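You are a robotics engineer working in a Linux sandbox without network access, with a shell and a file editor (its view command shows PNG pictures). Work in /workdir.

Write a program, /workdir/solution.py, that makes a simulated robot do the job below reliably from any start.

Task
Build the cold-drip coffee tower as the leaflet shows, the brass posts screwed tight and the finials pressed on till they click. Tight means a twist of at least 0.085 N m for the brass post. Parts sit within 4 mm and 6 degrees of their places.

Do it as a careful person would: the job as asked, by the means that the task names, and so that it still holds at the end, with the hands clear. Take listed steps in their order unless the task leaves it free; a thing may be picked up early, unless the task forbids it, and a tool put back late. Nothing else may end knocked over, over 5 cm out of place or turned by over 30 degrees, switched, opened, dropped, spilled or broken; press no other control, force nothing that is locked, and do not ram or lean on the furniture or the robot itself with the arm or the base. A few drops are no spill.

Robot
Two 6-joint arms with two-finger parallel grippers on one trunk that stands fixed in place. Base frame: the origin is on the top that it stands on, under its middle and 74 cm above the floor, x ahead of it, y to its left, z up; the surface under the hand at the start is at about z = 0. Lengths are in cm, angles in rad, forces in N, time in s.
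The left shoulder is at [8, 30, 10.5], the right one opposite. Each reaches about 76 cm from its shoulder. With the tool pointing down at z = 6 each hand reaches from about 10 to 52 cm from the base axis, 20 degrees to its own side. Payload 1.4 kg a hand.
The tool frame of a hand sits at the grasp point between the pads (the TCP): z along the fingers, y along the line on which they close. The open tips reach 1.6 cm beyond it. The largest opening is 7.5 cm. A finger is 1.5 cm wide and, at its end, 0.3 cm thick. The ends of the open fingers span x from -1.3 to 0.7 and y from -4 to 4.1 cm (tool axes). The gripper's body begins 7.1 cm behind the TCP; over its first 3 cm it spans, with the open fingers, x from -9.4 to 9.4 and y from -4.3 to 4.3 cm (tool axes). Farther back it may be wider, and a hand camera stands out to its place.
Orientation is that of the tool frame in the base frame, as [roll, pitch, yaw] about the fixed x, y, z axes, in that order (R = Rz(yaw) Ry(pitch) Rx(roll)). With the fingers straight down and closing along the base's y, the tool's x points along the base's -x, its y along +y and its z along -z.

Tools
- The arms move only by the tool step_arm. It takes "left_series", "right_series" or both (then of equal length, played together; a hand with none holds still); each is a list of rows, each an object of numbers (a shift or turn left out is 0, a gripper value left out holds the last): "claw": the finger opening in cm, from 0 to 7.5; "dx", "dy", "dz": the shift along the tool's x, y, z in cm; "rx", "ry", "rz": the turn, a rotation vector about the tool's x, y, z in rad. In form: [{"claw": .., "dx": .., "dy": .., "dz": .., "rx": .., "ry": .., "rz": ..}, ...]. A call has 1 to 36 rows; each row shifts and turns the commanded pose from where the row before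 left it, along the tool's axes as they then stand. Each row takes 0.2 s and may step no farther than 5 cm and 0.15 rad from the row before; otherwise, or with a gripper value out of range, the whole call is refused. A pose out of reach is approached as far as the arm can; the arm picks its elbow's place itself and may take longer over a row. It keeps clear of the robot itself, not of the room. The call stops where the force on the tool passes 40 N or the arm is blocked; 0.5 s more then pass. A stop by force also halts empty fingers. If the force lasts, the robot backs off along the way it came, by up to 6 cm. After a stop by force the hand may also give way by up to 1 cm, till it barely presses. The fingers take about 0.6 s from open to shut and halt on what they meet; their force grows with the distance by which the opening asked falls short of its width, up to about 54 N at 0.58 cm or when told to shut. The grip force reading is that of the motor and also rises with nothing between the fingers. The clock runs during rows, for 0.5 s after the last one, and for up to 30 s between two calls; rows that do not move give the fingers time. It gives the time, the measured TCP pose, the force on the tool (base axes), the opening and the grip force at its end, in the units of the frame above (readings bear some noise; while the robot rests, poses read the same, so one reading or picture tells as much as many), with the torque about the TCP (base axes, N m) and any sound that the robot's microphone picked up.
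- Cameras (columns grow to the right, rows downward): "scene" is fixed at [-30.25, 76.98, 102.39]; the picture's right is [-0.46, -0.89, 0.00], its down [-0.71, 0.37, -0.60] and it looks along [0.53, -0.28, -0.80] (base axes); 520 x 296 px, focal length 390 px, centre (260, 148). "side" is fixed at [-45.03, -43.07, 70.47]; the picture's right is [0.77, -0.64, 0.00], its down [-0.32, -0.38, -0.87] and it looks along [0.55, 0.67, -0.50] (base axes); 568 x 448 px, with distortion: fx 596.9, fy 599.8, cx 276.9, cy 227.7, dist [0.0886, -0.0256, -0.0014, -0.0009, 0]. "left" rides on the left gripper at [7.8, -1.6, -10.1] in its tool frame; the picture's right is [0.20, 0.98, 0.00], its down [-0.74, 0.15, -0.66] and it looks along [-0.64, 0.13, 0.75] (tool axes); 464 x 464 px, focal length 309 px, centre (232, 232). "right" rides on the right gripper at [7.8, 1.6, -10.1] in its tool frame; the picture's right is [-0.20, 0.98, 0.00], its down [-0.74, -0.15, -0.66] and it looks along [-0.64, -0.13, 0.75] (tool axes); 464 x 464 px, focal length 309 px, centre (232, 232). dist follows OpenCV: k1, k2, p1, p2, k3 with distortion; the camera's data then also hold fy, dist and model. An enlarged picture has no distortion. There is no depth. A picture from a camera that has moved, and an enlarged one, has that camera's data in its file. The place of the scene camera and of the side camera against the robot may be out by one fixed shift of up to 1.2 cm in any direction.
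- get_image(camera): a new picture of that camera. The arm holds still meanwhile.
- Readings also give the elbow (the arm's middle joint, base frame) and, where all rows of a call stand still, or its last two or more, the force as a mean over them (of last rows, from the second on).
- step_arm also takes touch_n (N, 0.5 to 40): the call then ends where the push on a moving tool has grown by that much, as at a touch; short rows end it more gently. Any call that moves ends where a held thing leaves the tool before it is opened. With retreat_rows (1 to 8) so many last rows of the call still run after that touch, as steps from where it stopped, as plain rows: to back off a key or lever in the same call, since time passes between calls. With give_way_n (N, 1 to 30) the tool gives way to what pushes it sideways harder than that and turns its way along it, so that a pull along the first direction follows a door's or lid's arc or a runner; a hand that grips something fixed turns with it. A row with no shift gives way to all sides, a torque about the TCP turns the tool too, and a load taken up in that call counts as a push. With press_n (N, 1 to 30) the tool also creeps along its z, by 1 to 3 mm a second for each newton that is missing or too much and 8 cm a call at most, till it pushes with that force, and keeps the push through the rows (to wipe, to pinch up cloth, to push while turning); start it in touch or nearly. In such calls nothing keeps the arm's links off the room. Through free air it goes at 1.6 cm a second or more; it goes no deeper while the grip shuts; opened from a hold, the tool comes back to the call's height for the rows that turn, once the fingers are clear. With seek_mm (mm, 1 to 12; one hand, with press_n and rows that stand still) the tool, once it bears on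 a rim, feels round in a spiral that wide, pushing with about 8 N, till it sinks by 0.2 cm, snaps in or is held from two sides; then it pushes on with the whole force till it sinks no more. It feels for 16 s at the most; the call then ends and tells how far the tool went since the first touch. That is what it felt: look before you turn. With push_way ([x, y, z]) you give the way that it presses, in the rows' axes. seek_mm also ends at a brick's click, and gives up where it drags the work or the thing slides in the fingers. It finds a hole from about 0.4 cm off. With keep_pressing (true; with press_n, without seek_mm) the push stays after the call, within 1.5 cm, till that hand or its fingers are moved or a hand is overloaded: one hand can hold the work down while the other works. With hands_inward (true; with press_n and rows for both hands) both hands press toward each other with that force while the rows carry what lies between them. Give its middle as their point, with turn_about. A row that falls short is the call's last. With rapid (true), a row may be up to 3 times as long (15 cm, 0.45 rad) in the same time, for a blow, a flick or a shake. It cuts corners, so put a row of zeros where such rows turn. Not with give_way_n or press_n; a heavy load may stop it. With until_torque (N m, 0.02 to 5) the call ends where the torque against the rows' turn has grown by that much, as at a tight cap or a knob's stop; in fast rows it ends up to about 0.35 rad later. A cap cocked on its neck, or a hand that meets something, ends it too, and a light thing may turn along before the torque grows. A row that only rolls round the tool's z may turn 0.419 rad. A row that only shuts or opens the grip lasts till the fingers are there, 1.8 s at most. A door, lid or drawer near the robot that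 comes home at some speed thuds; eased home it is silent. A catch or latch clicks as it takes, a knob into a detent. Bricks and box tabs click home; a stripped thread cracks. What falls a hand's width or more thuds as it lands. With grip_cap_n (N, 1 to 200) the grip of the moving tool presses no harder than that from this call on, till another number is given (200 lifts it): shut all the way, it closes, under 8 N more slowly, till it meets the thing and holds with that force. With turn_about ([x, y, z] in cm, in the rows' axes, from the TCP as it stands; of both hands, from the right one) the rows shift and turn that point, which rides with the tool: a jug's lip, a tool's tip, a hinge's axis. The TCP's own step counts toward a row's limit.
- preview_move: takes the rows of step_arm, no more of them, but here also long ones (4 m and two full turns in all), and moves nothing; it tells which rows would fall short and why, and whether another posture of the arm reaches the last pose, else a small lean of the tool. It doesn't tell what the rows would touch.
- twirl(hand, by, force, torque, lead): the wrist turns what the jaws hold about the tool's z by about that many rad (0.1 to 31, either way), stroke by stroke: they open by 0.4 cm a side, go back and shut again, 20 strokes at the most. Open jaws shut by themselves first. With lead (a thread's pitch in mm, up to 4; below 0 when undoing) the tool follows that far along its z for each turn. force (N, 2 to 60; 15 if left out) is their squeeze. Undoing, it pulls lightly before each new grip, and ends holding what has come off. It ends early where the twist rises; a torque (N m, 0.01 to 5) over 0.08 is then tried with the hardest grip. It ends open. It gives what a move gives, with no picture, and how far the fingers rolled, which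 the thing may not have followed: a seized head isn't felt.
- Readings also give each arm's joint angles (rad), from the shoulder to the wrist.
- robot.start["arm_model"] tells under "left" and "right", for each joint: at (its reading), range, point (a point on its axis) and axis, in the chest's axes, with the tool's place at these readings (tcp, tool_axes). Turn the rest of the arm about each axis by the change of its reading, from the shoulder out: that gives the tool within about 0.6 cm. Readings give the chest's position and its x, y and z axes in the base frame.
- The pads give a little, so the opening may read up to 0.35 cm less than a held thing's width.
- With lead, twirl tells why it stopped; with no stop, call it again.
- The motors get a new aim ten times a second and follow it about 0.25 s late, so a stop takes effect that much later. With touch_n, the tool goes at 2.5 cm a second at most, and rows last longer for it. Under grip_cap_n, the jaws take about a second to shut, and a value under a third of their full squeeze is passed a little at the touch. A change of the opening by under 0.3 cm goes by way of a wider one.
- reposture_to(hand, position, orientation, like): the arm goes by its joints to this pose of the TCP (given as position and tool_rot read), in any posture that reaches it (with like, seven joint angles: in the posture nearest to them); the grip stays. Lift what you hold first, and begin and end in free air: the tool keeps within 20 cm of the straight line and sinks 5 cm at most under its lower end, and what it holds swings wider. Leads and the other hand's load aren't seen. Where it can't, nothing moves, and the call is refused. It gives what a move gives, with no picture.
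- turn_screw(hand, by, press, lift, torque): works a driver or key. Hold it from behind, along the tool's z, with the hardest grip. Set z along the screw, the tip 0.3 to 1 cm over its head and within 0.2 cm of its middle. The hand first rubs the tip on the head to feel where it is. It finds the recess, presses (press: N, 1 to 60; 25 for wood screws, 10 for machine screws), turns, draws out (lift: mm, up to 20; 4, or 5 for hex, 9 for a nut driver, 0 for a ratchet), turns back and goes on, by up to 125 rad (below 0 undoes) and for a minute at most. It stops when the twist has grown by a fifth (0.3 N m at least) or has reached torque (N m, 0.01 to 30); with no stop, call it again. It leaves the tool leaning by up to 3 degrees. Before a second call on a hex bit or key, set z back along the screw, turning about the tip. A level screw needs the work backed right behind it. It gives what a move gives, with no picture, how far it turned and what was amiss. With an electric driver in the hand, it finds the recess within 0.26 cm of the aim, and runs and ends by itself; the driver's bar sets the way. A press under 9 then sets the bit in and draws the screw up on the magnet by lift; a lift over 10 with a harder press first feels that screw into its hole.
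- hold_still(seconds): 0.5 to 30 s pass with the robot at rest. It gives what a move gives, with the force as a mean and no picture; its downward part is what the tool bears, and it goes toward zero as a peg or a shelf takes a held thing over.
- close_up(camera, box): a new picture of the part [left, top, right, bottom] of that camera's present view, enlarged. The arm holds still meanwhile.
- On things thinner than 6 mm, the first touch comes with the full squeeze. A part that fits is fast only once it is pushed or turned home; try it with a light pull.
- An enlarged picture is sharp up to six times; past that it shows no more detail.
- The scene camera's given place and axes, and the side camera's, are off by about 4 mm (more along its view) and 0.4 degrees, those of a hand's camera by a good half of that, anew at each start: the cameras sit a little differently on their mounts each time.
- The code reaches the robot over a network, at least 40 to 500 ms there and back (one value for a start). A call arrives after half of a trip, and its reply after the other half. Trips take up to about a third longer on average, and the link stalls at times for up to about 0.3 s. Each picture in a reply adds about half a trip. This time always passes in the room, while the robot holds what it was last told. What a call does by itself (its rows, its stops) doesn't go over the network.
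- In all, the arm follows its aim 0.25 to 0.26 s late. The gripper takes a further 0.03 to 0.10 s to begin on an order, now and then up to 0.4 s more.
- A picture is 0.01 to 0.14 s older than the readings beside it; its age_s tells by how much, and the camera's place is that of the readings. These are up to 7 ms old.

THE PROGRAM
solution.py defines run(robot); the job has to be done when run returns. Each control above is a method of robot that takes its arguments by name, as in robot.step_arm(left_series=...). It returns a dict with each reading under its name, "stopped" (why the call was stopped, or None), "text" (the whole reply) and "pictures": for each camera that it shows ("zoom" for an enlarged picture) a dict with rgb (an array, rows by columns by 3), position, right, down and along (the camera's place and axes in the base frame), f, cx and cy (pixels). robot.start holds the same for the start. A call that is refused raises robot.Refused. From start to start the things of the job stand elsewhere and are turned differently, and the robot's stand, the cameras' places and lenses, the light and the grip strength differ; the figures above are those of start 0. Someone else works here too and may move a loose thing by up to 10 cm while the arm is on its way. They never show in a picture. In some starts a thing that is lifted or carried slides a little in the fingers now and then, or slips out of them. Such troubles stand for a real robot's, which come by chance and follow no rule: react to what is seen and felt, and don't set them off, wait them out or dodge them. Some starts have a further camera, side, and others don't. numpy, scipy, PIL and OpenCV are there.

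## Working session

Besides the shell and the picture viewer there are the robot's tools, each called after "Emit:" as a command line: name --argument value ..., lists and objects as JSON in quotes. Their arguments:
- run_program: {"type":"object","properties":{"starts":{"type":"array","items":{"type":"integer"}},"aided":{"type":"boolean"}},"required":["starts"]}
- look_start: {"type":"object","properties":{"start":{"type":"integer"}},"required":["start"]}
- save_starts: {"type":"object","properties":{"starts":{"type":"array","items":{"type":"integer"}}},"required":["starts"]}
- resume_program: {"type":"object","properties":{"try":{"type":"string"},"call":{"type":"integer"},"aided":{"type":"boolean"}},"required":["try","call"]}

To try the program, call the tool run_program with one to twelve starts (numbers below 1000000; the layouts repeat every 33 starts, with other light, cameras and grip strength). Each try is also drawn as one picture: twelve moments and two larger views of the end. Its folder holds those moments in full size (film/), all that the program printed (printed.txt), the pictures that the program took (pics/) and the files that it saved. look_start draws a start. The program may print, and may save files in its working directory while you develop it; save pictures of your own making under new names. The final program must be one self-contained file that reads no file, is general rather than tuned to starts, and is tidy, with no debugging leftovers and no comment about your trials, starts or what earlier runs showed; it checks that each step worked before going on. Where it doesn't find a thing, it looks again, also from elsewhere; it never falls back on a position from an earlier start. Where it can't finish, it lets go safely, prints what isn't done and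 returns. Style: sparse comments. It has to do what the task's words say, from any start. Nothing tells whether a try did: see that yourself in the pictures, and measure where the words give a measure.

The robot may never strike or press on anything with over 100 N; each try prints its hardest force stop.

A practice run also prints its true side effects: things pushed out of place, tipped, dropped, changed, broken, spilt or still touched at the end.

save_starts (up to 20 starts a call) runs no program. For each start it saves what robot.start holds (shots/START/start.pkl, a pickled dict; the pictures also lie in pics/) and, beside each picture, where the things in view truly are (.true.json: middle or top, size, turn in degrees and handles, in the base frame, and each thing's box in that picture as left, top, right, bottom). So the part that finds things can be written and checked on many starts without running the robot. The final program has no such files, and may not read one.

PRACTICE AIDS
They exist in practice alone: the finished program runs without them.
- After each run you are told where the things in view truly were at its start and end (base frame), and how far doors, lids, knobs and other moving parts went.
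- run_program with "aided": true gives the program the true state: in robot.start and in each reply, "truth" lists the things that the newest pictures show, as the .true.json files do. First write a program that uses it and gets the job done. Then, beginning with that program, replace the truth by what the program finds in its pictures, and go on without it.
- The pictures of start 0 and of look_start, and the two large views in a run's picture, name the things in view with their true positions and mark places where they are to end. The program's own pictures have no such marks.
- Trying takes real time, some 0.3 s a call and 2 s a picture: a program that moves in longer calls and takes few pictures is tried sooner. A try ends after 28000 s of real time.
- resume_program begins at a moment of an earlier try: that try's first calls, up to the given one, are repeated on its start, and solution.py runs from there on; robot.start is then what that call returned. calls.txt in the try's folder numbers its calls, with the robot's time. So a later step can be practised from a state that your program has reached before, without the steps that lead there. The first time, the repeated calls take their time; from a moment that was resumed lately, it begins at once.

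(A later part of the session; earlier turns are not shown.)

```bash
cd /workdir && cat src/h_job.py
```

```text
# ---------------------------------------------------------------- the job

class Builder(Bench):
    def __init__(self, robot):
        super().__init__(robot)
        self.setbacks = 0

    def whim(self):
        """A random cost, so that what has failed is tried in another way."""
        return 0.4 * self.setbacks * self.rng.random()

    def built(self, kind):
        return [part for part in self.parts if part.kind == kind and part.state == 'built']

    def holder(self):
        return next((arm for arm in self.arms.values() if arm.load), None)

    def loose(self, kind):
        return [part for part in self.parts if part.kind == kind and part.state == 'loose']

    def nearest_arms(self, part):
        return sorted(self.arms.values(), key=lambda arm: norm(arm.foot - part.position()))

    # -------- planning

    def plan(self, sources, seat):
        """The stations at which a hand takes a part and sets it down: at the seat or, if no one grip serves well, on the table."""
        @functools.cache
        def space(arm, place):
            lifted = [place.parent] if place in sources else [source.parent for source in sources if source.parent.way or fallen]
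            return self.space(arm, lifted, True, 0.05)

        @functools.cache
        def choices(hand, place):
            arm, (lean, grip) = hands[hand]
            yaw = yaw_of((place.parent if place in sources else self.base).pose())
            return {} if place.manner[1] and lean < 0 else stations(space(arm, place), place, grip, yaw + HEADINGS, self.whim)

        def leg(origins, goal):
            options = []
            for hand, (_, (lean, _)) in enumerate(hands):
                extra = 0.5 * ((lean - 22 * DEG) / (25 * DEG)) ** 2 + self.whim()
                for origin in [origin for origin in origins if (fallen or choices(hand, goal)) and choices(hand, origin)]:
                    turns = len(HEADINGS) // 3 if seat.kind == 'deck' and origin.parent and goal.parent else 1
                    options += [(extra, *[[station for k, station in choices(hand, place).items() if k % turns == turn]
                                          for place in (origin, goal)]) for turn in range(turns)]
            return best_pair(options)

        def tight(route):
            return sum(station.tight() for station in route) if route else 9

        def upright():
            best = leg(sources, seat)
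            if tight(best) and not (best and seat.kind == 'valve'):
                ends = [best_of([s for hand in range(len(hands)) for place in places for s in choices(hand, place).values()])
                        for places in (sources, [seat])]
                for place in self.free_places(seat.kind, arms) if all(ends) else []:
                    if tight(best) > tight(ends) and (first := leg(sources, place)) and (second := leg([place], seat)):
                        best = min(best, first + second, key=tight)
            return best

        def raising():
            goals = [seat] if seat.kind == 'valve' else self.standing_places(seat.kind, arms, 6)
            for goal in goals:
                if route := leg(sources, goal):
                    return route
            for place in self.lying_places(seat.kind, arms):
                if (route := leg(sources, place)) and any(leg([place], goal) for goal in goals):
                    return route
            return None

        arms, fallen = self.nearest_arms(sources[0].parent), sources[0].tilt > 0
        hands = list(itertools.product(arms, lying_grips(seat.kind) if fallen else grips_of(seat.kind)))
        return raising() if fallen else upright()

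    def free_spots(self, radius, arms):
        """Spots of the table that are clear within that radius, those first that suit these arms best."""
        space = self.space(arms[0], alone=True)
        spots = SPOTS[REACHED] * [1, 1, 0]
        room = np.array([(norm((space.points - spot)[:, :2], axis=1) - space.radii)[space.points[:, 2] < 20].min() for spot in spots])
        inside = (spots[:, :2] @ space.fence[:, :2].T + space.fence[:, 2]).max(1) < 2 - radius
        cost = sum(((norm((spots - arm.foot)[:, :2], axis=1) - 30) / 12) ** 2 for arm in arms) - np.minimum(room - radius, 7) / 2
        return [spots[k] for k in np.argsort(cost) if inside[k] and room[k] > radius + 2][:14]

    def free_places(self, kind, arms, tilt=0.0):
        return [Place(kind, None, spot, open_way(kind), tilt) for spot in self.free_spots(RADIUS[kind], arms)]

    def standing_places(self, kind, arms, count):
        """Where a part can be stood up. A squat one rights itself from a tilt."""
        tilts = np.array([0, 60, 70, 77] if kind in CAPS else {'filter': [0, 12, 25, 35], 'finial': [0, 12, 25]}.get(kind, [0])) * DEG
        return [place for tilt in tilts for arm in arms for place in self.free_places(kind, [arm], tilt)[:count]]

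    def lying_places(self, kind, arms):
        spots = [spot for arm in arms for spot in self.free_spots(max(HEIGHT[kind] / 2, RADIUS[kind]), [arm])[:6]]
        return [Place(kind, None, spot - rz(yaw) @ (HEIGHT[kind] / 2, 0, 0), open_way(kind), LYING[kind], yaw)
                for spot in spots for yaw in HEADINGS[::5]]

    def access(self, part, coming=()):
        """0 if a hand can take the part well with these further points in the way, 1 if barely, 2 if not at all."""
        place, grade = place_of(part), 2
        spaces = [self.space(arm, [part], True, 0.05, coming) for arm in self.nearest_arms(part)]
        for (_, grip), space in itertools.product(sorted(grips_of(part.kind), key=lambda grip: abs(grip[0] - 28 * DEG)), spaces):
            if best := best_of(stations(space, place, grip, HEADINGS[::2], float).values()):
                grade = int(best.tight())
            if grade == 0:
                break
        return grade

    def plan_delivery(self, arm, place):
        grip, yaw = inverse(arm.load.relative()), yaw_of(self.base.pose())
        headings = yaw + (heading_of(grip) + np.arange(3) * 120 * DEG if place.kind == 'deck' and place.parent else HEADINGS)
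        return best_of(stations(self.space(arm, alone=True, spare=0.03), place, grip, headings, self.whim).values())

    # -------- taking

    def approach(self, station, postures=()):
        """Takes the hand over the station, with the other arm out of the way of these postures too."""
        arm = station.arm
        postures = [*np.linspace(arm.q, station.top, 4), station.way[0][1], *postures]
        self.make_way(self.other(arm), np.vstack([station.space.body(q) for q in postures]))
        self.go(arm, station.top, None if arm.load else station.place.opening)

    def rise(self, station):
        """Lifts the hand out of the column over a place."""
        arm, place = station.arm, station.place
        done = place.floor + (arm.pose() - station.poses[0])[2, 3]
        pivot = station.point + UP * done
        space = self.space(arm, spare=0.0)
        for top in np.arange(place.top - done, 0.3, -1.0):
            way = space.column(arm.pose(), pivot, np.linspace(0, top, int(top) + 2)[1:], place.plumb - done - 0.3)
            if way:
                self.follow(arm, [pose for pose, _ in way], step=2.0)
                return

    def reach_round(self, planned, postures=()):
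        """Brings the open fingers round the part, and makes sure on the way that it is still where it was thought."""
        arm, kind, part = planned.arm, planned.place.kind, planned.place.parent
        over = apply(part.pose(), SURFACE[kind])[:, 2].max() - apply(planned.poses[0], TIPS)[:, 2].min() + 1.0
        height = planned.place.top + 0.1
        self.approach(planned, postures)
        try:
            for stop in [over, -1] if planned.place.top > over + 2.5 else [-1]:
                self.look(arm)
                if not part.matched:
                    self.doubt(part)
                    raise Trouble(f'the {kind} is not where it was')
                place = place_of(part, planned.place.manner) if planned.place.tilt else planned.place
                station = Station(self.space(arm, [part], spare=0.015), place, planned.heading, planned.grip)
                if (part.kind != kind or part.fallen() != (planned.place.tilt > 0) or norm(station.point - planned.point) > 1.5
                        or station.rooms.min() < -0.1):
                    raise Trouble(f'the {kind} has to be taken in another way')
                poses = [station.pose_at(h) for h in [*station.heights[::-1], stop] if max(stop, 0) <= h < height]
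                self.follow(arm, poses, step=1.8, rest=1)
                if norm((arm.pose() - poses[-1])[:3, 3]) > 0.3:
                    self.follow(arm, poses[-1:], rest=1)
                height = stop
        except Trouble:
            self.rise(planned)
            raise

    def take(self, station):
        arm, place, part = station.arm, station.place, station.place.parent
        self.reach_round(station)
        self.claw(arm, 0, 25 if part.kind in GLASSES else 200)
        if not -0.5 < arm.width - GRIPS[part.kind][1] < 0.35:
            self.claw(arm, place.opening)
            self.rise(station)
            self.doubt(part)
            raise Trouble(f'the fingers missed the {part.kind}')
        if part.kind == 'deck' and 1 < part.position()[2] < 2:
            self.rests.append(np.c_[part.position()[:2] + np.vstack([circle(r, 12) for r in (1.5, 3.5, 5.5)]), np.ones(36)])
            part.homes = [Place(part.kind, None, part.position(), place.way)]
        self.in_rack.pop(part, None)
        part.attach(arm)
        axis = part.relative()[:3, 2]
        skew = np.arcsin(abs(axis[1])) * (abs(axis[1]) > 0.1)  # the pads square it up
        part.local = about(np.array(PINCH), skew * unit(np.cross(axis, axis * [1, 0, 1]))) @ part.local
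        part.loosen([0.07 + skew, 0.3, 0.07, *[1 * DEG + 0.2 * skew] * 3], at(PINCH))
        middle = apply(part.relative(), station.grip[:3, 3] * [0, 0, 1])
        if part.kind != 'deck':
            self.est.measure(part.motion_against(arm, arm.pose() @ at(middle))[1:2], [-middle[1]], [0.05])
        arm.load, part.state, part.width, part.way, part.handled = part, 'held', arm.width, None, True
        self.rise(station)

    # -------- setting down

    def hold_pose(self, station, height, shift=(0, 0, 0)):
        """The pose of the tool at which its load is at that height over the place, shifted by (x, y, turn)."""
        place, grip, heading = station.place, inverse(station.arm.load.relative()), station.heading
        if place.kind == 'deck' and place.parent:
            heading += wrap(yaw_of(self.base.pose()) - heading + heading_of(grip), 120 * DEG)
        return place.holding(place.point() + rz(heading) @ (*shift[:2], height), heading + shift[2], grip)

    def height_over(self, station):
        """The height of the load over the place, with what the arm bends under a push."""
        return (station.arm.load.position() - station.place.point())[2] + 0.02 * max(station.arm.force[2] - 3, 0)

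    def look_closely(self, arm, part, place):
        radius = RADIUS[part.kind] + 1.5
        ring = np.c_[circle(radius, 8), np.zeros(8)]
        return self.look(arm, np.vstack([ring + part.position() + UP * min(HEIGHT[part.kind], 4), ring + place.point()]))

    def line_up(self, station, height, shift):
        arm, part = station.arm, station.arm.load
        for attempt in range(4):
            self.follow(arm, [self.hold_pose(station, height, shift)], step=1.0, rest=1)
            self.look_closely(arm, part, station.place)
            self.see_load(arm)
            wanted = self.hold_pose(station, height, shift) @ part.relative()
            points = np.c_[BOLTS, np.zeros(3)] if part.kind == 'deck' else np.zeros((1, 3))
            miss = norm((apply(wanted, points) - apply(part.pose(), points))[:, :2], axis=1).max()
            allowed = 0.07 + 0.02 * attempt + 0.04 * (len(points) > 1) if station.place.parent else 0.4
            if miss < allowed and tilt_of(inverse(wanted) @ part.pose()) < 1.5 * DEG:
                return

    def see_load(self, arm):
        if not arm.load.matched:
            arm.load.loosen(SLIDE, at(PINCH))
            self.look(arm)
            if not arm.load.matched:
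                raise Trouble(f'the {arm.load.kind} is not seen in the fingers')

    def lower(self, station, floor, shift):
        """Lowers the load in short steps till it bears on something. Tells whether it got down to that height."""
        arm, goal = station.arm, self.height_over(station)
        while goal > floor - 0.2 and not self.clicked:
            near = any(goal - 1.0 < z < goal + 0.5 for z in station.place.entries + [floor])
            goal = max(goal - (0.35 if near else 0.8), floor - 0.2)
            self.follow(arm, [self.hold_pose(station, goal, shift)], step=0.5, free=False, rest=1)
            if arm.force[2] > TOUCH or self.height_over(station) > goal + LAG:
                break
        return self.clicked or self.height_over(station) < floor + 0.4

    def twist(self, station, shift):
        """Turns the load to and fro while it bears lightly, so that it finds its hole."""
        height = self.height_over(station) - 0.3
        poses = [self.hold_pose(station, height, shift + turn * UP) for turn in (0, -0.1, -0.2, -0.1, 0, 0.1, 0.2, 0.1, 0)]
        self.follow(station.arm, poses, step=1.0, turn=0.08, free=False, rest=1)

    def insert(self, station):
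        kind, entries, floor = station.place.kind, station.place.entries, station.place.floor
        for entry, below in zip(entries, [entry + HOVER for entry in entries[1:]] + [floor]):
            for shift in SHIFTS * (1, 1, kind == 'deck') + (BEYOND.get(kind, 0), 0, 0):
                self.line_up(station, entry + HOVER, shift)
                if self.lower(station, below, shift):
                    break
                if RADIUS[kind] < 1:
                    self.twist(station, shift)
                    if self.lower(station, below, shift):
                        break
                self.look(station.arm)
            else:
                raise Trouble(f'the {kind} does not go in')

    def press_home(self, arm):
        """Pushes the load straight down, harder and harder, till it clicks."""
        for force in range(10, 34, 4):
            if not self.clicked and norm(arm.force) < 28:
                self.play(arm, [pushing(arm.q, arm.frames(), arm.load.position(), force)], step=8, free=False, rest=2)
        if not self.clicked:
            raise Trouble('the finial did not click')

    def bring_down(self, station):
        arm, place = station.arm, station.place
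        above = [pose for pose, height in zip(station.poses, station.heights) if height > place.plumb + 0.01]
        self.follow(arm, above[::-1], step=1.8)
        if place.parent:
            self.insert(station)
        else:
            self.line_up(station, HOVER + 0.3, SHIFTS[0])
            self.lower(station, -0.05, SHIFTS[0])
        if place.kind == 'finial' and place.parent:
< truncated lines 275-289 >
...       raise Trouble(f'the {part.kind} has to be set down in another way')
        self.clicked = False
        try:
            self.bring_down(station)
        except Trouble:
            if not (self.clicked and arm.load):
                self.rise(station)
                raise
        M = part.pose()
        self.claw(arm, place.opening)
        arm.load, part.state = None, 'loose'
        if place.parent:
            self.base.loosen(spread(0.03, 0, 0, 0.2))
            part.way = place.way
            self.suppose_seated(part, place)
        elif place.yaw is not None:
            part.reset(None, frame(M[:3, :3], station.point), spread(1, 0.05, 0.5, 6))
        else:
            part.reset(None, at(place.offset, yaw_of(M)), spread(0.2 + place.tilt, 0.03, 0.3, 1.5))
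        part.trusted = part.pose()
        self.rise(station)
        return part

    def holds_badly(self, arm):
        """Tells whether the load has slid so far that it is better taken anew."""
        return apply(inverse(arm.load.relative()), PINCH)[2] > GRIPS[arm.load.kind][0] + 2.1 and arm.load.kind != 'valve'

    def suppose_seated(self, part, place, doubt=1):
        yaw = yaw_of(inverse(place.parent.pose()) @ part.pose())
        part.reset(place.parent, at(place.offset, yaw), doubt * spread(0.15, 0.35, 2.5, 1))

    def find_tower(self, arm):
        self.base.loosen(spread(4, 0, 0, 8))
        for _ in range(3):
            self.look(arm)
            if self.base.matched:
                return
            self.peek([arm], apply(self.base.pose(), SURFACE['base'][::7]), None, 60)

    def confirm(self, arm, part, place):
        """Checks by sight that a part sits in its place, unless nothing of it can be seen."""
        misses = 0
        for attempt in range(6):
            if attempt:
                self.suppose_seated(part, place, 1 + misses // 2)
                lines = self.view(part, 45)
            else:
                lines = self.look(arm)
            if part in lines:
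                miss, tilt = part.relative()[:3, 3] - place.offset, tilt_of(part.relative()) * max(RADIUS[part.kind], 2) ** 0.5
                if lines[part].quality > 0.55 and norm(miss[:2]) < 0.36 and -0.4 < miss[2] < 0.33 and tilt < 5.5 * DEG:
                    return
                misses += 1
            if misses > 3 or misses > 1 and attempt == 5:
                part.state = 'loose'
                if not part.matched:
                    self.lose(part)
                raise Trouble(f'the {part.kind} does not sit in its place')
        self.suppose_seated(part, place)

    def settle(self, part, place, slack_):
        """Takes into the estimate that a part rests in its place."""
        M = part.relative()
        miss = np.r_[M[:3, 3] - place.offset, np.cross(UP, M[:3, 2])[:2]]
        G = part.motion_against(place.parent, place.parent.pose() @ at(M[:3, 3]))[:5]
        self.est.measure(G, -miss, spread(slack_, 0.05, 0.4, 0)[:5])

    # -------- screwing

    def plan_strokes(self, post):
        """The station from which the post can be turned farthest, and the headings of a stroke."""
        best, least, place = None, np.inf, place_of(post)
        for arm in self.arms.values():
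            space, point = self.space(arm, [post], True), place.point()
            for lean in LEANS[(LEANS >= 0) & (LEANS < 0.6)]:
                run, grip, extra = [], grip_of('brass', lean), 1.5 * lean + self.whim() + norm((point - arm.foot)[:2]) / 50
                for heading in bearing(arm.side, point) + np.arange(120, -121, -10) * DEG if extra - 3.6 < least else []:
                    q = space.aim(at(point, heading) @ grip)
                    run = run + [heading] if q is not None and slack(q) > 0.1 and space.clearance(q, place.opening) > 0.8 else []
                    cost = extra - min(len(run) * 10 * DEG, 3.6)
                    if len(run) > 4 and cost < least:
                        start = best_of([Station(space, place, h, grip, point, 0.3 * (run[0] - h)) for h in run[::2]])
                        if start:
                            best, least = (start, np.array(run)), cost
        if not best:
            raise Trouble('no way to turn the brass post')
        return best

    def tighten(self, post):
        """Turns the post stroke by stroke till it stands firm against a steady twist. Returns the arm that did it."""
        def heading():
            return sweep.mean() + wrap(heading_of(arm.pose()) - sweep.mean())

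        def turn_to(goal, sink=0.0, **options):
            headings = np.linspace(heading(), goal, int(abs(goal - heading()) / 0.15) + 2)[1:]
            return self.follow(arm, [at(place.point() - UP * sink, h) @ station.grip for h in headings], 4, 0.135, **options)

        def screw_to(goal, **options):
            """Returns the twist with which the post resists at the end, or infinity if that stopped the hand."""
            before = heading()
            stopped = turn_to(goal, 0.12, free=False, **options)
            post.turned += before - heading()
            return np.inf if stopped else arm.torque[2] + np.cross(arm.position() - place.point(), arm.force)[2] / 100

        station, sweep = self.plan_strokes(post)
        arm, place, limit, resists, firm = station.arm, station.place, 0.13, False, 0
        self.reach_round(station, [q for h in sweep[::3] if (q := station.space.aim(at(place.point(), h) @ station.grip)) is not None])
        try:
            for _ in range(int(45 / np.ptp(sweep)) + 6):
                if not resists or heading() - sweep[-1] < 0.4:
                    turn_to(min(sweep[0], sweep[-1] + 1.2) if resists else sweep[0])
                self.claw(arm, 0, 200)
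                if arm.width < 1.2:
                    raise Trouble('the fingers missed the brass post')
                if resists:  # the joints' friction can also stop a stroke
                    resists = np.median([screw_to(h, rest=2) for h in heading() - 0.05 * np.arange(1, 5)]) > FIRM
                    firm, limit = firm + resists, min(limit + 0.04, 0.25)
                    if resists and post.turned > 17 or firm > 3:
                        return arm
                resists = resists or screw_to(sweep[-1], until_torque=limit) > 0.9 * FIRM
                self.claw(arm, place.opening)
            raise Trouble('the brass post does not get tight')
        finally:
            if arm.width < place.opening - 0.5:
                self.claw(arm, place.opening)
            turn_to(station.heading)
            self.rise(station)

    # -------- the steps

    def put_aside(self, arm):
        kind = arm.load.kind
        standing_up, laid_down = self.standing_places(kind, [arm], 14), self.lying_places(kind, [arm]) if kind in LYING else []
        for place in laid_down + standing_up if kind == 'valve' else arm.load.homes + standing_up + laid_down:
            if station := self.plan_delivery(arm, place):
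                return self.set_down(station)
        raise Trouble(f'no place to put the {kind} down')

    def carry(self, parts, place):
        """Takes one of the parts for the place. Tells whether it is now in the hand; if not, it was set down on the way there."""
        route = self.plan([place_of(part) for part in parts], place)
        if not route and self.daring:
            route = self.plan([source for part in parts for source in awkward_places(part)], place)
        if not route:
            self.daring = min(self.daring + 1, 4)
            self.view(parts[0], 45)
            raise Stuck(f'no way to carry the {place.kind}')
        start, end = route[:2]
        self.take(start)
        if end.place.parent:
            return True
        self.set_down(self.plan_delivery(start.arm, end.place) or end)
        return False

    def move_off(self, part, arm):
        for place in self.free_places(part.kind, [arm])[:1]:
            self.carry([part], place)

    def clear_behind(self, seat):
        """Brings parts forward that could not be reached well once the seat is filled."""
        coming = [seat.point() + SURFACE[seat.kind]]
        for part in self.parts:
            if part.movable() and 0 < self.access(part, coming) > self.access(part):
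                self.move_off(part, self.nearest_arms(self.base)[0])

    def clear_round(self, part):
        """Carries off one of the things that stand nearest to a part."""
        tree = KDTree(apply(part.pose(), SURFACE[part.kind]))
        gaps = {other: tree.query(apply(other.pose(), SURFACE[other.kind]))[0].min() for other in self.parts if other.movable()}
        near = sorted((other for other, gap in gaps.items() if other is not part and gap < 9), key=gaps.get)
        for other in near[self.setbacks % 2:][:1]:
            self.move_off(other, self.nearest_arms(other)[0])

    def find(self, kind):
        self.search(lambda: not any(part.lost() and part.kind == kind for part in self.parts), 10)
        if not self.search(lambda: self.loose(kind)):
            self.setbacks += 4
            raise Trouble(f'the {kind} is not found')
        return self.loose(kind)

    def fetch(self, seat):
        """Gets a part for the seat into a hand that can set it there."""
        for _ in range(5):
            parts = self.find(seat.kind)
            groups = [[part] for part in parts if part.fallen()] + [[part for part in parts if not part.fallen()]]
            groups = [group for group in groups if group]
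            parts = [part for part in parts if part.way] or groups[self.setbacks // 4 % len(groups)]
            try:
                if self.carry(parts, seat):
                    return
            except Stuck:
                if self.daring > 2 and len(groups) == 1:
                    self.clear_round(parts[0])
                raise
        raise Trouble(f'no way to carry the {seat.kind}')

    def bring(self, seat):
        """Sets a part of the right kind on the seat. Returns it and the arm that did it."""
        if self.holder() and self.holder().load.kind != seat.kind:
            self.put_aside(self.holder())
        if not self.holder():
            for part in self.find(seat.kind):
                if not part.way and on_end(part.pose()) and norm(part.position() - seat.pose()[:3, 3]) < 1.5:  # it fell into its seat
                    part.way = seat.way
                    if part.kind != 'finial':
                        part.state = 'built'
                        self.suppose_seated(part, seat)
                        return part, self.nearest_arms(part)[0]
            if self.setbacks < 4:
                self.clear_behind(seat)
            self.fetch(seat)
        arm = self.holder()
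        station = self.plan_delivery(arm, seat)
        if not station or self.holds_badly(arm) or self.setbacks % 4 == 3 and seat.kind != 'valve':
            self.put_aside(arm)
            raise Trouble(f'the {seat.kind} has to be taken anew')
        part = self.set_down(station)
        part.state = 'built'
        return part, arm

    def fit(self, seat):
        """Carries out one step of the leaflet, with new attempts where something goes wrong."""
        self.seat, self.setbacks, self.daring, part = seat, 0, 0, None
        while True:
            try:
                if not part or part.state != 'built':
                    part, arm = self.bring(seat)
                if part.kind != 'finial' and part.turned < 6:
                    self.confirm(arm, part, seat)
                if part.kind != 'brass':
                    return self.settle(part, seat, 0.1)
                part.reset(self.base, at(seat.offset), spread(0.05, 0.2, 1, 0))
                arm = self.tighten(part)
                part.reset(self.base, at(seat.offset - UP * THREAD), spread(0.02, 0.05, 0.4, 0))
                self.base.loosen(spread(0.1, 0, 0, 1))
                return self.look(arm)
            except Trouble as trouble:
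                self.setbacks += 1
                if self.setbacks > 15:
                    raise
                print(f'{trouble}; trying again')

    def inward(self, parent, z, play):
        """The shift that brings a seat towards the tower's axis, so that the offsets of stacked parts do not add up."""
        shift = (self.base.position() - apply(parent.pose(), UP * z)) * [1, 1, 0]
        return min(norm(shift), play) * unit(shift) @ parent.pose()[:3, :3]

    def seat_for(self, kind):
        """The next free seat for that kind of part."""
        if kind == 'brass':
            seats = [Place(kind, self.base, (*xy, 2.4 + THREAD)) for xy in BOLTS]
        elif kind == 'deck':
            seats = [Place(kind, self.base, (0, 0, 21.4 if self.built(kind) else 11.6))]
        else:
            below, z = RESTS_ON[kind]
            parents = sorted(self.built(below), key=lambda part: -part.position()[2])
            seats = [Place(kind, parent, UP * z + self.inward(parent, z, PLAY.get(kind, 0)))
                     for parent in (parents if kind in ('black', 'finial') else parents[:1])]
        seats = [seat for seat in seats if all(norm(part.position() - seat.point()) > 2 for part in self.built(kind))]
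        return max(seats, key=lambda seat: norm((seat.point() - self.nearest_arms(self.base)[0].foot)[:2]))

    def find_studs(self):
        for _ in range(6):
            if self.base.sharpest < 0.11:
                self.base.state = 'built'
                return
            if not self.search(lambda: self.base.state != 'missing'):
                break
            self.peek(self.arms.values(), np.c_[circle(6, 6), np.zeros(6)] + self.base.middle(), None, 36)
        raise Trouble('the studs of the base are not seen')

    def leave(self):
        """Lets go of whatever is held and takes both hands away from the tower."""
        for arm in self.arms.values():
            with contextlib.suppress(Trouble):
                if arm.load:
                    self.put_aside(arm)
            with contextlib.suppress(Trouble):
                self.make_way(arm, self.base.position() + np.array([(*p, z) for p in circle(8, 12) for z in range(0, 33, 4)]))


RESTS_ON = {
    'beaker': ('base', 1.25), 'collar': ('beaker', 6.7), 'narrow': ('deck', -0.55), 'filter': ('narrow', 1.8),
    'spreader': ('narrow', 5.9), 'black': ('brass', 10.2), 'finial': ('black', 9.8), 'wide': ('deck', -0.62),
    'valve': ('wide', 0.3), 'lid': ('wide', 6.5),
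}
PLAY = dict.fromkeys(('collar', 'narrow', 'spreader', 'wide', 'lid'), 0.07)
LEAFLET = [*['brass'] * 3, 'beaker', 'collar', 'deck', 'narrow', 'filter', 'spreader', *['black'] * 3, 'deck', *['finial'] * 3,
           'wide', 'valve', 'lid']


def run(robot):
    builder, steps = Builder(robot), list(LEAFLET)
    try:
        builder.survey()
        builder.find_studs()
        while steps:
            builder.fit(builder.seat_for(steps[0]))
            steps.pop(0)
    except Exception as trouble:
        print(f'Stopped: {trouble}. Not done: {", ".join(steps)}.')
    builder.leave()
```

```bash
cd /workdir && sed -n 1,330p src/f_bench.py
```

```text
# ---------------------------------------------------------------- the bench

class Trouble(Exception):
    """Something did not go as planned."""


class Stuck(Trouble):
    """No grip serves to carry a part."""


class Part(Node):
    """A part that is missing, loose, held or built."""

    def __init__(self, est, kind):
        super().__init__(est, kind, np.eye(4), np.ones(6))
        self.state, self.matched, self.doubts, self.sharpest, self.fits = 'missing', False, 0, np.inf, {}
        self.ray = None  # the one direction from which it has been seen so far
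        self.trusted = None  # where it last was for sure
        self.handled, self.tumbled, self.width, self.way, self.turned, self.homes = False, False, 0.0, None, 0.0, []

    def lost(self):
        return self.state == 'missing' and self.trusted is not None

    def fallen(self):
        return self.state == 'loose' and lies(self.pose())

    def movable(self):
        return self.state == 'loose' and self.kind != 'valve' and not self.way and not self.fallen()

    def least(self):
        """The quality from which an outline counts as this part. Many a corner looks a little like a finial."""
        return 0.55 if self.kind == 'finial' and self.state == 'loose' else 0.42

    def middle(self):
        return apply(self.pose(), UP * HEIGHT[self.kind] / 2)

    def overlaps(self, kind, M):
        """Tells whether a part of that kind at M would be in this one."""
        gap, reach = apply(M, UP * HEIGHT[kind] / 2) - self.middle(), RADIUS[kind] + RADIUS[self.kind] - 0.5
        if self.state != 'loose':
            return self.state == 'built' and abs(HEIGHT[kind] - HEIGHT[self.kind]) < 1 and norm(gap) < 2
        if lies(M) or self.fallen():
            return lies(M) and self.fallen() and norm(gap) < reach
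        return norm(gap[:2]) < reach and abs(gap[2]) < (HEIGHT[kind] + HEIGHT[self.kind]) / 2 - 0.5


LOOSE_KINDS = ['base', 'deck', 'deck', 'collar', 'lid', *GLASSES, 'spreader', 'filter', 'finial', 'finial', 'finial']
ALIKE = {kind: family for family in (GLASSES, ('spreader', 'filter')) for kind in family}
BOLTED, PROPS = ('base', 'deck'), ('base', 'deck', 'rack')
SLIDE = np.array([0.5, 0.04, 0.5, 1.5 * DEG, 7 * DEG, 1.5 * DEG])


def trial(picture, M, members, others, blocks, sigma=spread(1.5, 0.03, 0.3, 0)):
    """Fits (kind, place) members of a frame near M to one picture, apart from the estimate. Returns outlines and pose."""
    est, picture = Filter(), copy.copy(picture)
    picture.camera = Node(est, 'camera', picture.camera.pose(), np.zeros(6))
    holder = Node(est, 'holder', M, sigma)
    holder.reset(None, M, sigma)
    nodes = [Node(est, kind, at(place), spread(0.05, 0, 0, 0), holder) for kind, place in members]

    def outlines():
        hiding = others + [(node, node.pose()) for node in nodes]
        return [line for line in (Outline(picture, node, hiding, blocks) for node in nodes) if len(line.uv) >= 8]

    return fit_outlines(est, outlines, (est.x.copy(), est.P.copy()), (9, 6, 4, 3) if lies(M) else (4, 3))[0], holder.pose()


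def bolt_yaw(picture, part, others, blocks):
    """The turn of the base or a deck at which its three studs or holes fit best, or None if that is not plain."""
    M, eye = part.pose(), picture.camera.position()
    if part.kind == 'base':
        across = unit(np.cross(UP, eye - M[:3, 3]))
        offsets = [(*aside * across[:2], z) for z in (2.6, 2.9, 3.2, 3.45) for aside in (-0.47, -0.16, 0, 0.16, 0.47)]
    else:
        offsets = np.c_[circle(0.48, 8), np.ones(8)]
    X = (M[:3, 3] + np.c_[circle(5.5, 360), np.zeros(360)][:, None] + offsets).reshape(-1, 3)
    uv = picture.project(X)[0]
    seen = picture.inside(uv) & unhidden(X, eye, blocks, 0.2)
    for other, N in others:
        seen &= ~hidden_by(other.kind, apply(inverse(N), X), apply(inverse(N), eye), -0.15)
    x, y = np.clip(uv, 0, picture.size - 1).astype(int).T
    if part.kind == 'base':  # a stud is greyer than the wood on both sides of it
        grey, seen = (tint(picture.smooth[y, x]) @ (-1, 1, 0)).reshape(360, 4, 5), seen.reshape(360, 4, 5).all(2)
        scores = 2.5 * ((grey[..., 1:4].mean(2) - grey[..., ::4].max(2)) * seen).sum(1) / np.maximum(seen.sum(1), 2)
    else:
        along = picture.project(X + 0.02 * np.tile(np.cross(UP, offsets), (360, 1)))[0] - uv
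        scores = (picture.edge_maps(1)[direction_bin(along[:, ::-1] * [-1, 1]), y, x] * seen).reshape(360, 8).mean(1)
    scores, yaws = scores.reshape(3, -1).sum(0), np.arange(120) * DEG
    best = np.argmax(scores)
    rival = scores[np.abs(wrap(yaws - yaws[best], 120 * DEG)) > 12 * DEG].max()
    return yaws[best] if scores[best] > max(0.9, 1.5 * rival) else None


def floor_shows(picture, middle, blocks):
    """Tells whether the beaker's floor shows through it at its lower end, or gives None if the view is unfit."""
    eye = picture.camera.position()
    angles = np.arctan2(*(middle - eye)[1::-1]) + np.linspace(-1.35, 1.35, 26)
    X = middle + np.c_[2.55 * np.cos(angles), 2.55 * np.sin(angles), np.full(26, -3.25)]
    uv = picture.project(X)[0]
    if not (0.5 < unit(eye - middle)[2] < 0.94 and picture.inside(uv).all() and unhidden(X, eye, blocks, 0.2).all()):
        return None
    offset, strength = picture.steps(uv, unit(np.gradient(uv, axis=0))[:, ::-1] * [-1, 1], 3)
    return (strength * np.exp(-0.5 * (offset / 0.8) ** 2)).max(1).mean() > 0.37


def slides(picture, part, blocks):
    """Motions between the fingers, in the tool's frame, after which a held part's outline lies well on edges."""
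    M, tool = part.relative(), part.parent.pose()
    C = inverse(tool) @ picture.camera.pose()
    eye = apply(inverse(M), C[:3, 3])
    X, way = outline(part.kind, eye, norm(eye), 0.25)
    shown = ~hidden_by(part.kind, X, eye) & unhidden(apply(tool @ M, X), picture.camera.position(), blocks, 0.1)
    X, way, scale = X[shown], way[shown], 2 ** int(np.log2(picture.focal[0] / 130))
    steps = np.array(list(itertools.product(np.arange(-3.3, 1, 0.15), np.arange(-0.9, 1, 0.15))))
    shifts, maps, found = steps @ [M[:3, 2], np.cross(M[:3, 2], (0, 1, 0))], picture.edge_maps(scale), []
    for angle in np.arange(-24, 25, 2) * DEG:
        turn = about(PINCH, (0, angle, 0))
        here, ahead = (picture.project(apply(turn @ M, points), C)[0] for points in (X, X + 0.01 * way))
        uv = picture.project(apply(turn @ M, X) + shifts[:, None], C)[0]
        x, y = np.moveaxis(np.clip(uv / scale, 0, np.array(maps.shape[:0:-1]) - 1).astype(int), -1, 0)
        seen = ((uv > 0) & (uv < picture.size)).all(-1)
        strength = maps[direction_bin((ahead - here)[:, ::-1] * [-1, 1]), y, x] * seen
        scores = strength.sum(1) / np.maximum(seen.sum(1), 0.6 * len(X) + 1) - 0.01 * norm(steps, axis=1)
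        found.append((scores.max(), at(shifts[np.argmax(scores)]) @ turn))
    return [max(found[k:k + 5], key=lambda pair: pair[0])[1] for k in range(0, len(found), 5)]


class Bench:
    """What is known of the robot and the things, and the ways to move and to look."""

    def __init__(self, robot):
        self.robot, self.est = robot, Filter()
        self.arms = {side: Arm(self.est, side, robot.start) for side in SIDES}
        self.parts = [Part(self.est, kind) for kind in LOOSE_KINDS + [kind for kind, _ in RACK]]
        self.rack, self.base = Part(self.est, 'rack'), self.parts[0]
        self.in_rack = dict(zip(self.parts[len(LOOSE_KINDS):], RACK))
        self.cameras, self.views, self.table, self.rests, self.decoys, self.clicked = {}, {}, {}, [], [], False
        for name, data in robot.start['pictures'].items():
            self.add_camera(name, data)
        self.unseen, self.rng = np.ones(len(SPOTS)), np.random.default_rng(0)
        self.seat = None  # the one that is being filled
        self.daring = 0  # how much of the safety margins is given up because no way was found
        self.known_free = [(x, 30 * s) for x in (-14, 6) for s in (1, -1)]
        self.known_free += [p for arm in self.arms.values() for p in arm.foot[:2] + circle(6, 8)]
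        self.known_free += [p for arm in self.arms.values() for p in arm.position()[:2] + circle(4, 8)]

    def add_camera(self, name, data):
        if name in SIDES:
            local, sigma = inverse(self.arms[name].reading) @ camera_pose(data), [0.15, 0.15, 0.3, 0.005, 0.004, 0.004]
        else:
            local, sigma = camera_pose(data), spread(0.9, 0.9, 0.4, 0.4)
        self.cameras[name] = Node(self.est, 'camera', local, sigma, self.arms.get(name))
        self.views[name] = Picture(self.cameras[name], data)

    def known(self):
        return [part for part in self.parts if part.state != 'missing']

    def missing(self):
        return [part for part in self.parts if part.state == 'missing']

    def blocks(self):
        return [piece for arm in self.arms.values() for piece in arm.blocks()] + [(block, np.eye(4)) for block in MAST]

    def other(self, arm):
        return self.arms['left' if arm.side == 'right' else 'right']

    # -------- moving

    def space(self, arm, without=(), alone=False, spare=0.06, coming=()):
        """What the arm has to keep clear of; if alone, the other arm is taken to have made way."""
        things = [part for part in self.parts + [self.rack] if part.state in ('loose', 'built') or part.lost() and not part.handled]
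        points = [apply(part.pose(), SURFACE[part.kind]) for part in things if part not in without]
        other = self.other(arm)
        robot = robot_points(zip(LINK_BLOCKS[:3], links(other.side, FOLDED)) if alone else other.blocks())
        fence = ConvexHull(self.known_free).equations
        return Space(arm, np.vstack([*points, *self.rests, *coming, PLATES]), robot, fence, spare, self.daring)

    def ground(self):
        """The height to travel above, since things may have been moved or not yet found."""
        return max([CRUISE] + [HEIGHT[part.kind] + STANDS_AT.get(part.kind, 0) for part in self.missing()])

    def call(self, name, **arguments):
        try:
            reply = getattr(self.robot, name)(**arguments)
        except self.robot.Refused as refusal:
            for arm in self.arms.values():
                arm.lose_command()
            raise Trouble(f'a move was refused: {refusal}') from refusal
        self.clicked |= any('heard' in line and ('snap' in line or 'click' in line) for line in reply['text'].splitlines())
        for arm in self.arms.values():
            arm.read(reply)
        return reply

    def play(self, arm, path, step=4.3, turn=0.135, claw=None, free=True, rest=0, **options):
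        """Moves through the joint angles of path. Returns why it was stopped, if that was asked for by options."""
        rows = arm.rows(paced(arm.side, [arm.q] + list(path), step, turn)) + [{'dx': 0.0}] * rest
        if claw is not None:
            rows[0]['claw'] = float(claw)
        for chunk in np.array_split(np.array(rows), (len(rows) + 35) // 36):
            reply = self.call('step_arm', **{arm.side + '_series': list(chunk)}, **options)
            if reply['stopped'] or 'out of reach' in reply['text']:
                arm.lose_command()
                arm.refused += [arm.q] * ('would meet' in reply['text'])
                self.check_load(arm, 'left the tool' in reply['text'])
                if options and reply['stopped']:
                    return reply['stopped']
                raise Trouble(f'the {arm.side} arm was stopped: {reply["stopped"] or "out of reach"}')
        self.check_load(arm)
        if free and norm(arm.force) < 12:
            arm.learn_command()
        return None

    def check_load(self, arm, gone=False):
        part = arm.load
        if not part or arm.width > 0.6 * part.width and not gone:
            return
        if part.kind in ('brass', 'black') and abs(arm.width - 0.75) < 0.15:
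            part.local, part.width = part.local @ at(-3.6 * UP), arm.width
            part.loosen(2 * SLIDE, at(PINCH))
            raise Trouble(f'the {part.kind} post hangs by its pin')
        arm.load, part.trusted = None, at(part.middle() * [1, 1, 0])
        self.lose(part)
        raise Trouble(f'the {part.kind} slipped out of the fingers')

    def claw(self, arm, opening, force=None):
        reply = self.call('step_arm', **{arm.side + '_series': [{'claw': float(opening)}]}, **({'grip_cap_n': force} if force else {}))
        if reply['stopped'] or 'out of reach' in reply['text']:
            arm.lose_command()

    def follow(self, arm, poses, step=1.5, turn=0.1, **options):
        """Moves the tool through true poses, on straight lines."""
        path, A = [], arm.pose()
        for B in poses:
            count = int(max(norm((B - A)[:3, 3]) / step, norm(rotvec(A[:3, :3].T @ B[:3, :3])) / turn) * 2) + 1
            path += [arm.aim(between(A, B, u)) for u in np.linspace(0, 1, count + 1)[1:]]
            A = B
        if any(q is None or slack(q) < -0.01 for q in path):
            raise Trouble(f'a pose is out of the {arm.side} arm\'s reach')
        return self.play(arm, [np.array(path)], step, turn, **options)

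    def go(self, arm, goal, opening=None):
        """Moves to the joint angles goal by a clear way."""
        load = arm.load and (arm.load.kind, arm.load.relative())
        path = self.space(arm).route(goal, opening or arm.width, load, self.ground())
        if path is None:
            raise Trouble(f'no clear way for the {arm.side} arm')
        if opening and opening < arm.width - 1:
            self.claw(arm, opening)
        self.play(arm, path[1:], claw=opening)

    def make_way(self, arm, points):
        """Parks the arm away from these points, unless it is well away from them."""
        def room(q):
            return tree.query(space.body(q), distance_upper_bound=18)[0].min().clip(0, 18)

        space, tree = self.space(arm), KDTree(points)
        present = room(arm.q)
        if present > 12:
            return
        goals = [(room(q), q) for q in PARKS if space.clearance(q, arm.width, None, self.ground()) > ROOMY]
        goals = [(travel(q, arm.q) - 5 * np.log1p(gap), q) for gap, q in goals if gap > 1.1 * present]
        for _, q in sorted(goals, key=lambda goal: goal[0])[:4]:
            with contextlib.suppress(Trouble):
                return self.go(arm, q)

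    # -------- looking

    def snap(self, name, box=None):
        if box is None:
            return self.robot.get_image(camera=name)['pictures'][name]
        return self.robot.close_up(camera=name, box=[int(round(edge)) for edge in box])['pictures']['zoom']

    def look(self, arm, points=None):
        """Looks with a hand's camera, at all that it sees or closely at these points."""
        box = None
        if points is not None:
            view = self.views[arm.side]
            uv = np.clip(view.project(points)[0], 0, view.size)
            size = np.clip(np.ptp(uv, axis=0).max(), view.size.min() / 2.5, view.size.min())
            corner = np.clip((uv.min(0) + uv.max(0) - size) / 2, 0, view.size - size)
            box = np.r_[corner, corner + size] if size < 0.8 * view.size.min() else None
        data = self.snap(arm.side, box)
        if arm.side not in self.cameras:
            self.add_camera(arm.side, data)
        lines = self.study(arm.side, data, wary=True)
        if lines is None:  # a stretched arm may still be swaying
            self.call('hold_still', seconds=3)
            lines = self.study(arm.side, self.snap(arm.side, box))
        return lines

    def overview(self, name, weights):
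        """Looks over the table in enlarged pictures of a fixed camera."""
        view = self.views[name]
        uv, depth = view.project(SPOTS + 2 * UP)
        wanted = view.inside(uv, 0) & (weights > 0.05 * weights.max()) & (depth > 10)
        if not wanted.any():
            return
        size = view.size / np.clip(np.median(depth[wanted]) / view.focal[0] / 0.14, 1.5, 4)
        low, high = np.maximum(uv[wanted].min(0) - 12, 0), np.minimum(uv[wanted].max(0) + 12, view.size)
        low = np.minimum(low, view.size - size)
        edges = [np.linspace(a, max(a, b - n), int(max(b - a - n, 0) / (n - 3) + 1.8)) for a, b, n in zip(low, high, size)]
        boxes = [np.r_[corner, corner + size] for corner in map(np.array, itertools.product(*edges))]
        tiles = [self.snap(name, box) for box in boxes if ((uv[wanted] > box[:2]) & (uv[wanted] < box[2:])).all(1).any()]
        if tiles:
            self.study(name, stitched(tiles))

    def study(self, name, data, wary=False):
        """Corrects the estimate by a picture and finds in it what is missing or has moved. Returns the outlines by part.

        If wary, a picture that mostly goes against what is known is left unused, and the result is None.
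        """
        picture, est, blocks, known = Picture(self.cameras[name], data), self.est, self.blocks(), self.known()
        coarseness = {part: picture.coarseness(part.middle()) for part in known}
        if name in SIDES and self.arms[name].load:
            self.notice_slide(picture, self.arms[name].load, blocks)
        before, sure = (est.x.copy(), est.P.copy()), self.sure_of(picture.camera)
        lines = track(est, [(picture, part) for part in known if coarseness[part] < 0.3], known, blocks)
        if wary and sure and sum(len(line.uv) * np.sign(0.42 - line.quality) for line in lines if line.part.state != 'held') > 15:
            est.x, est.P = before
            return None
        plain, rejected = [line for line in lines if len(line.uv) > 0.7 * line.whole], False
        if not sure and sum(line.quality > 0.6 for line in lines) < max(2, 0.5 * len(plain)):
            est.x, est.P = before
            rejected = len(known) > 2
        for part in self.parts:
            part.matched = not rejected and any(line.part is part and line.quality >= part.least() for line in lines)
        if rejected:
            return {}
```

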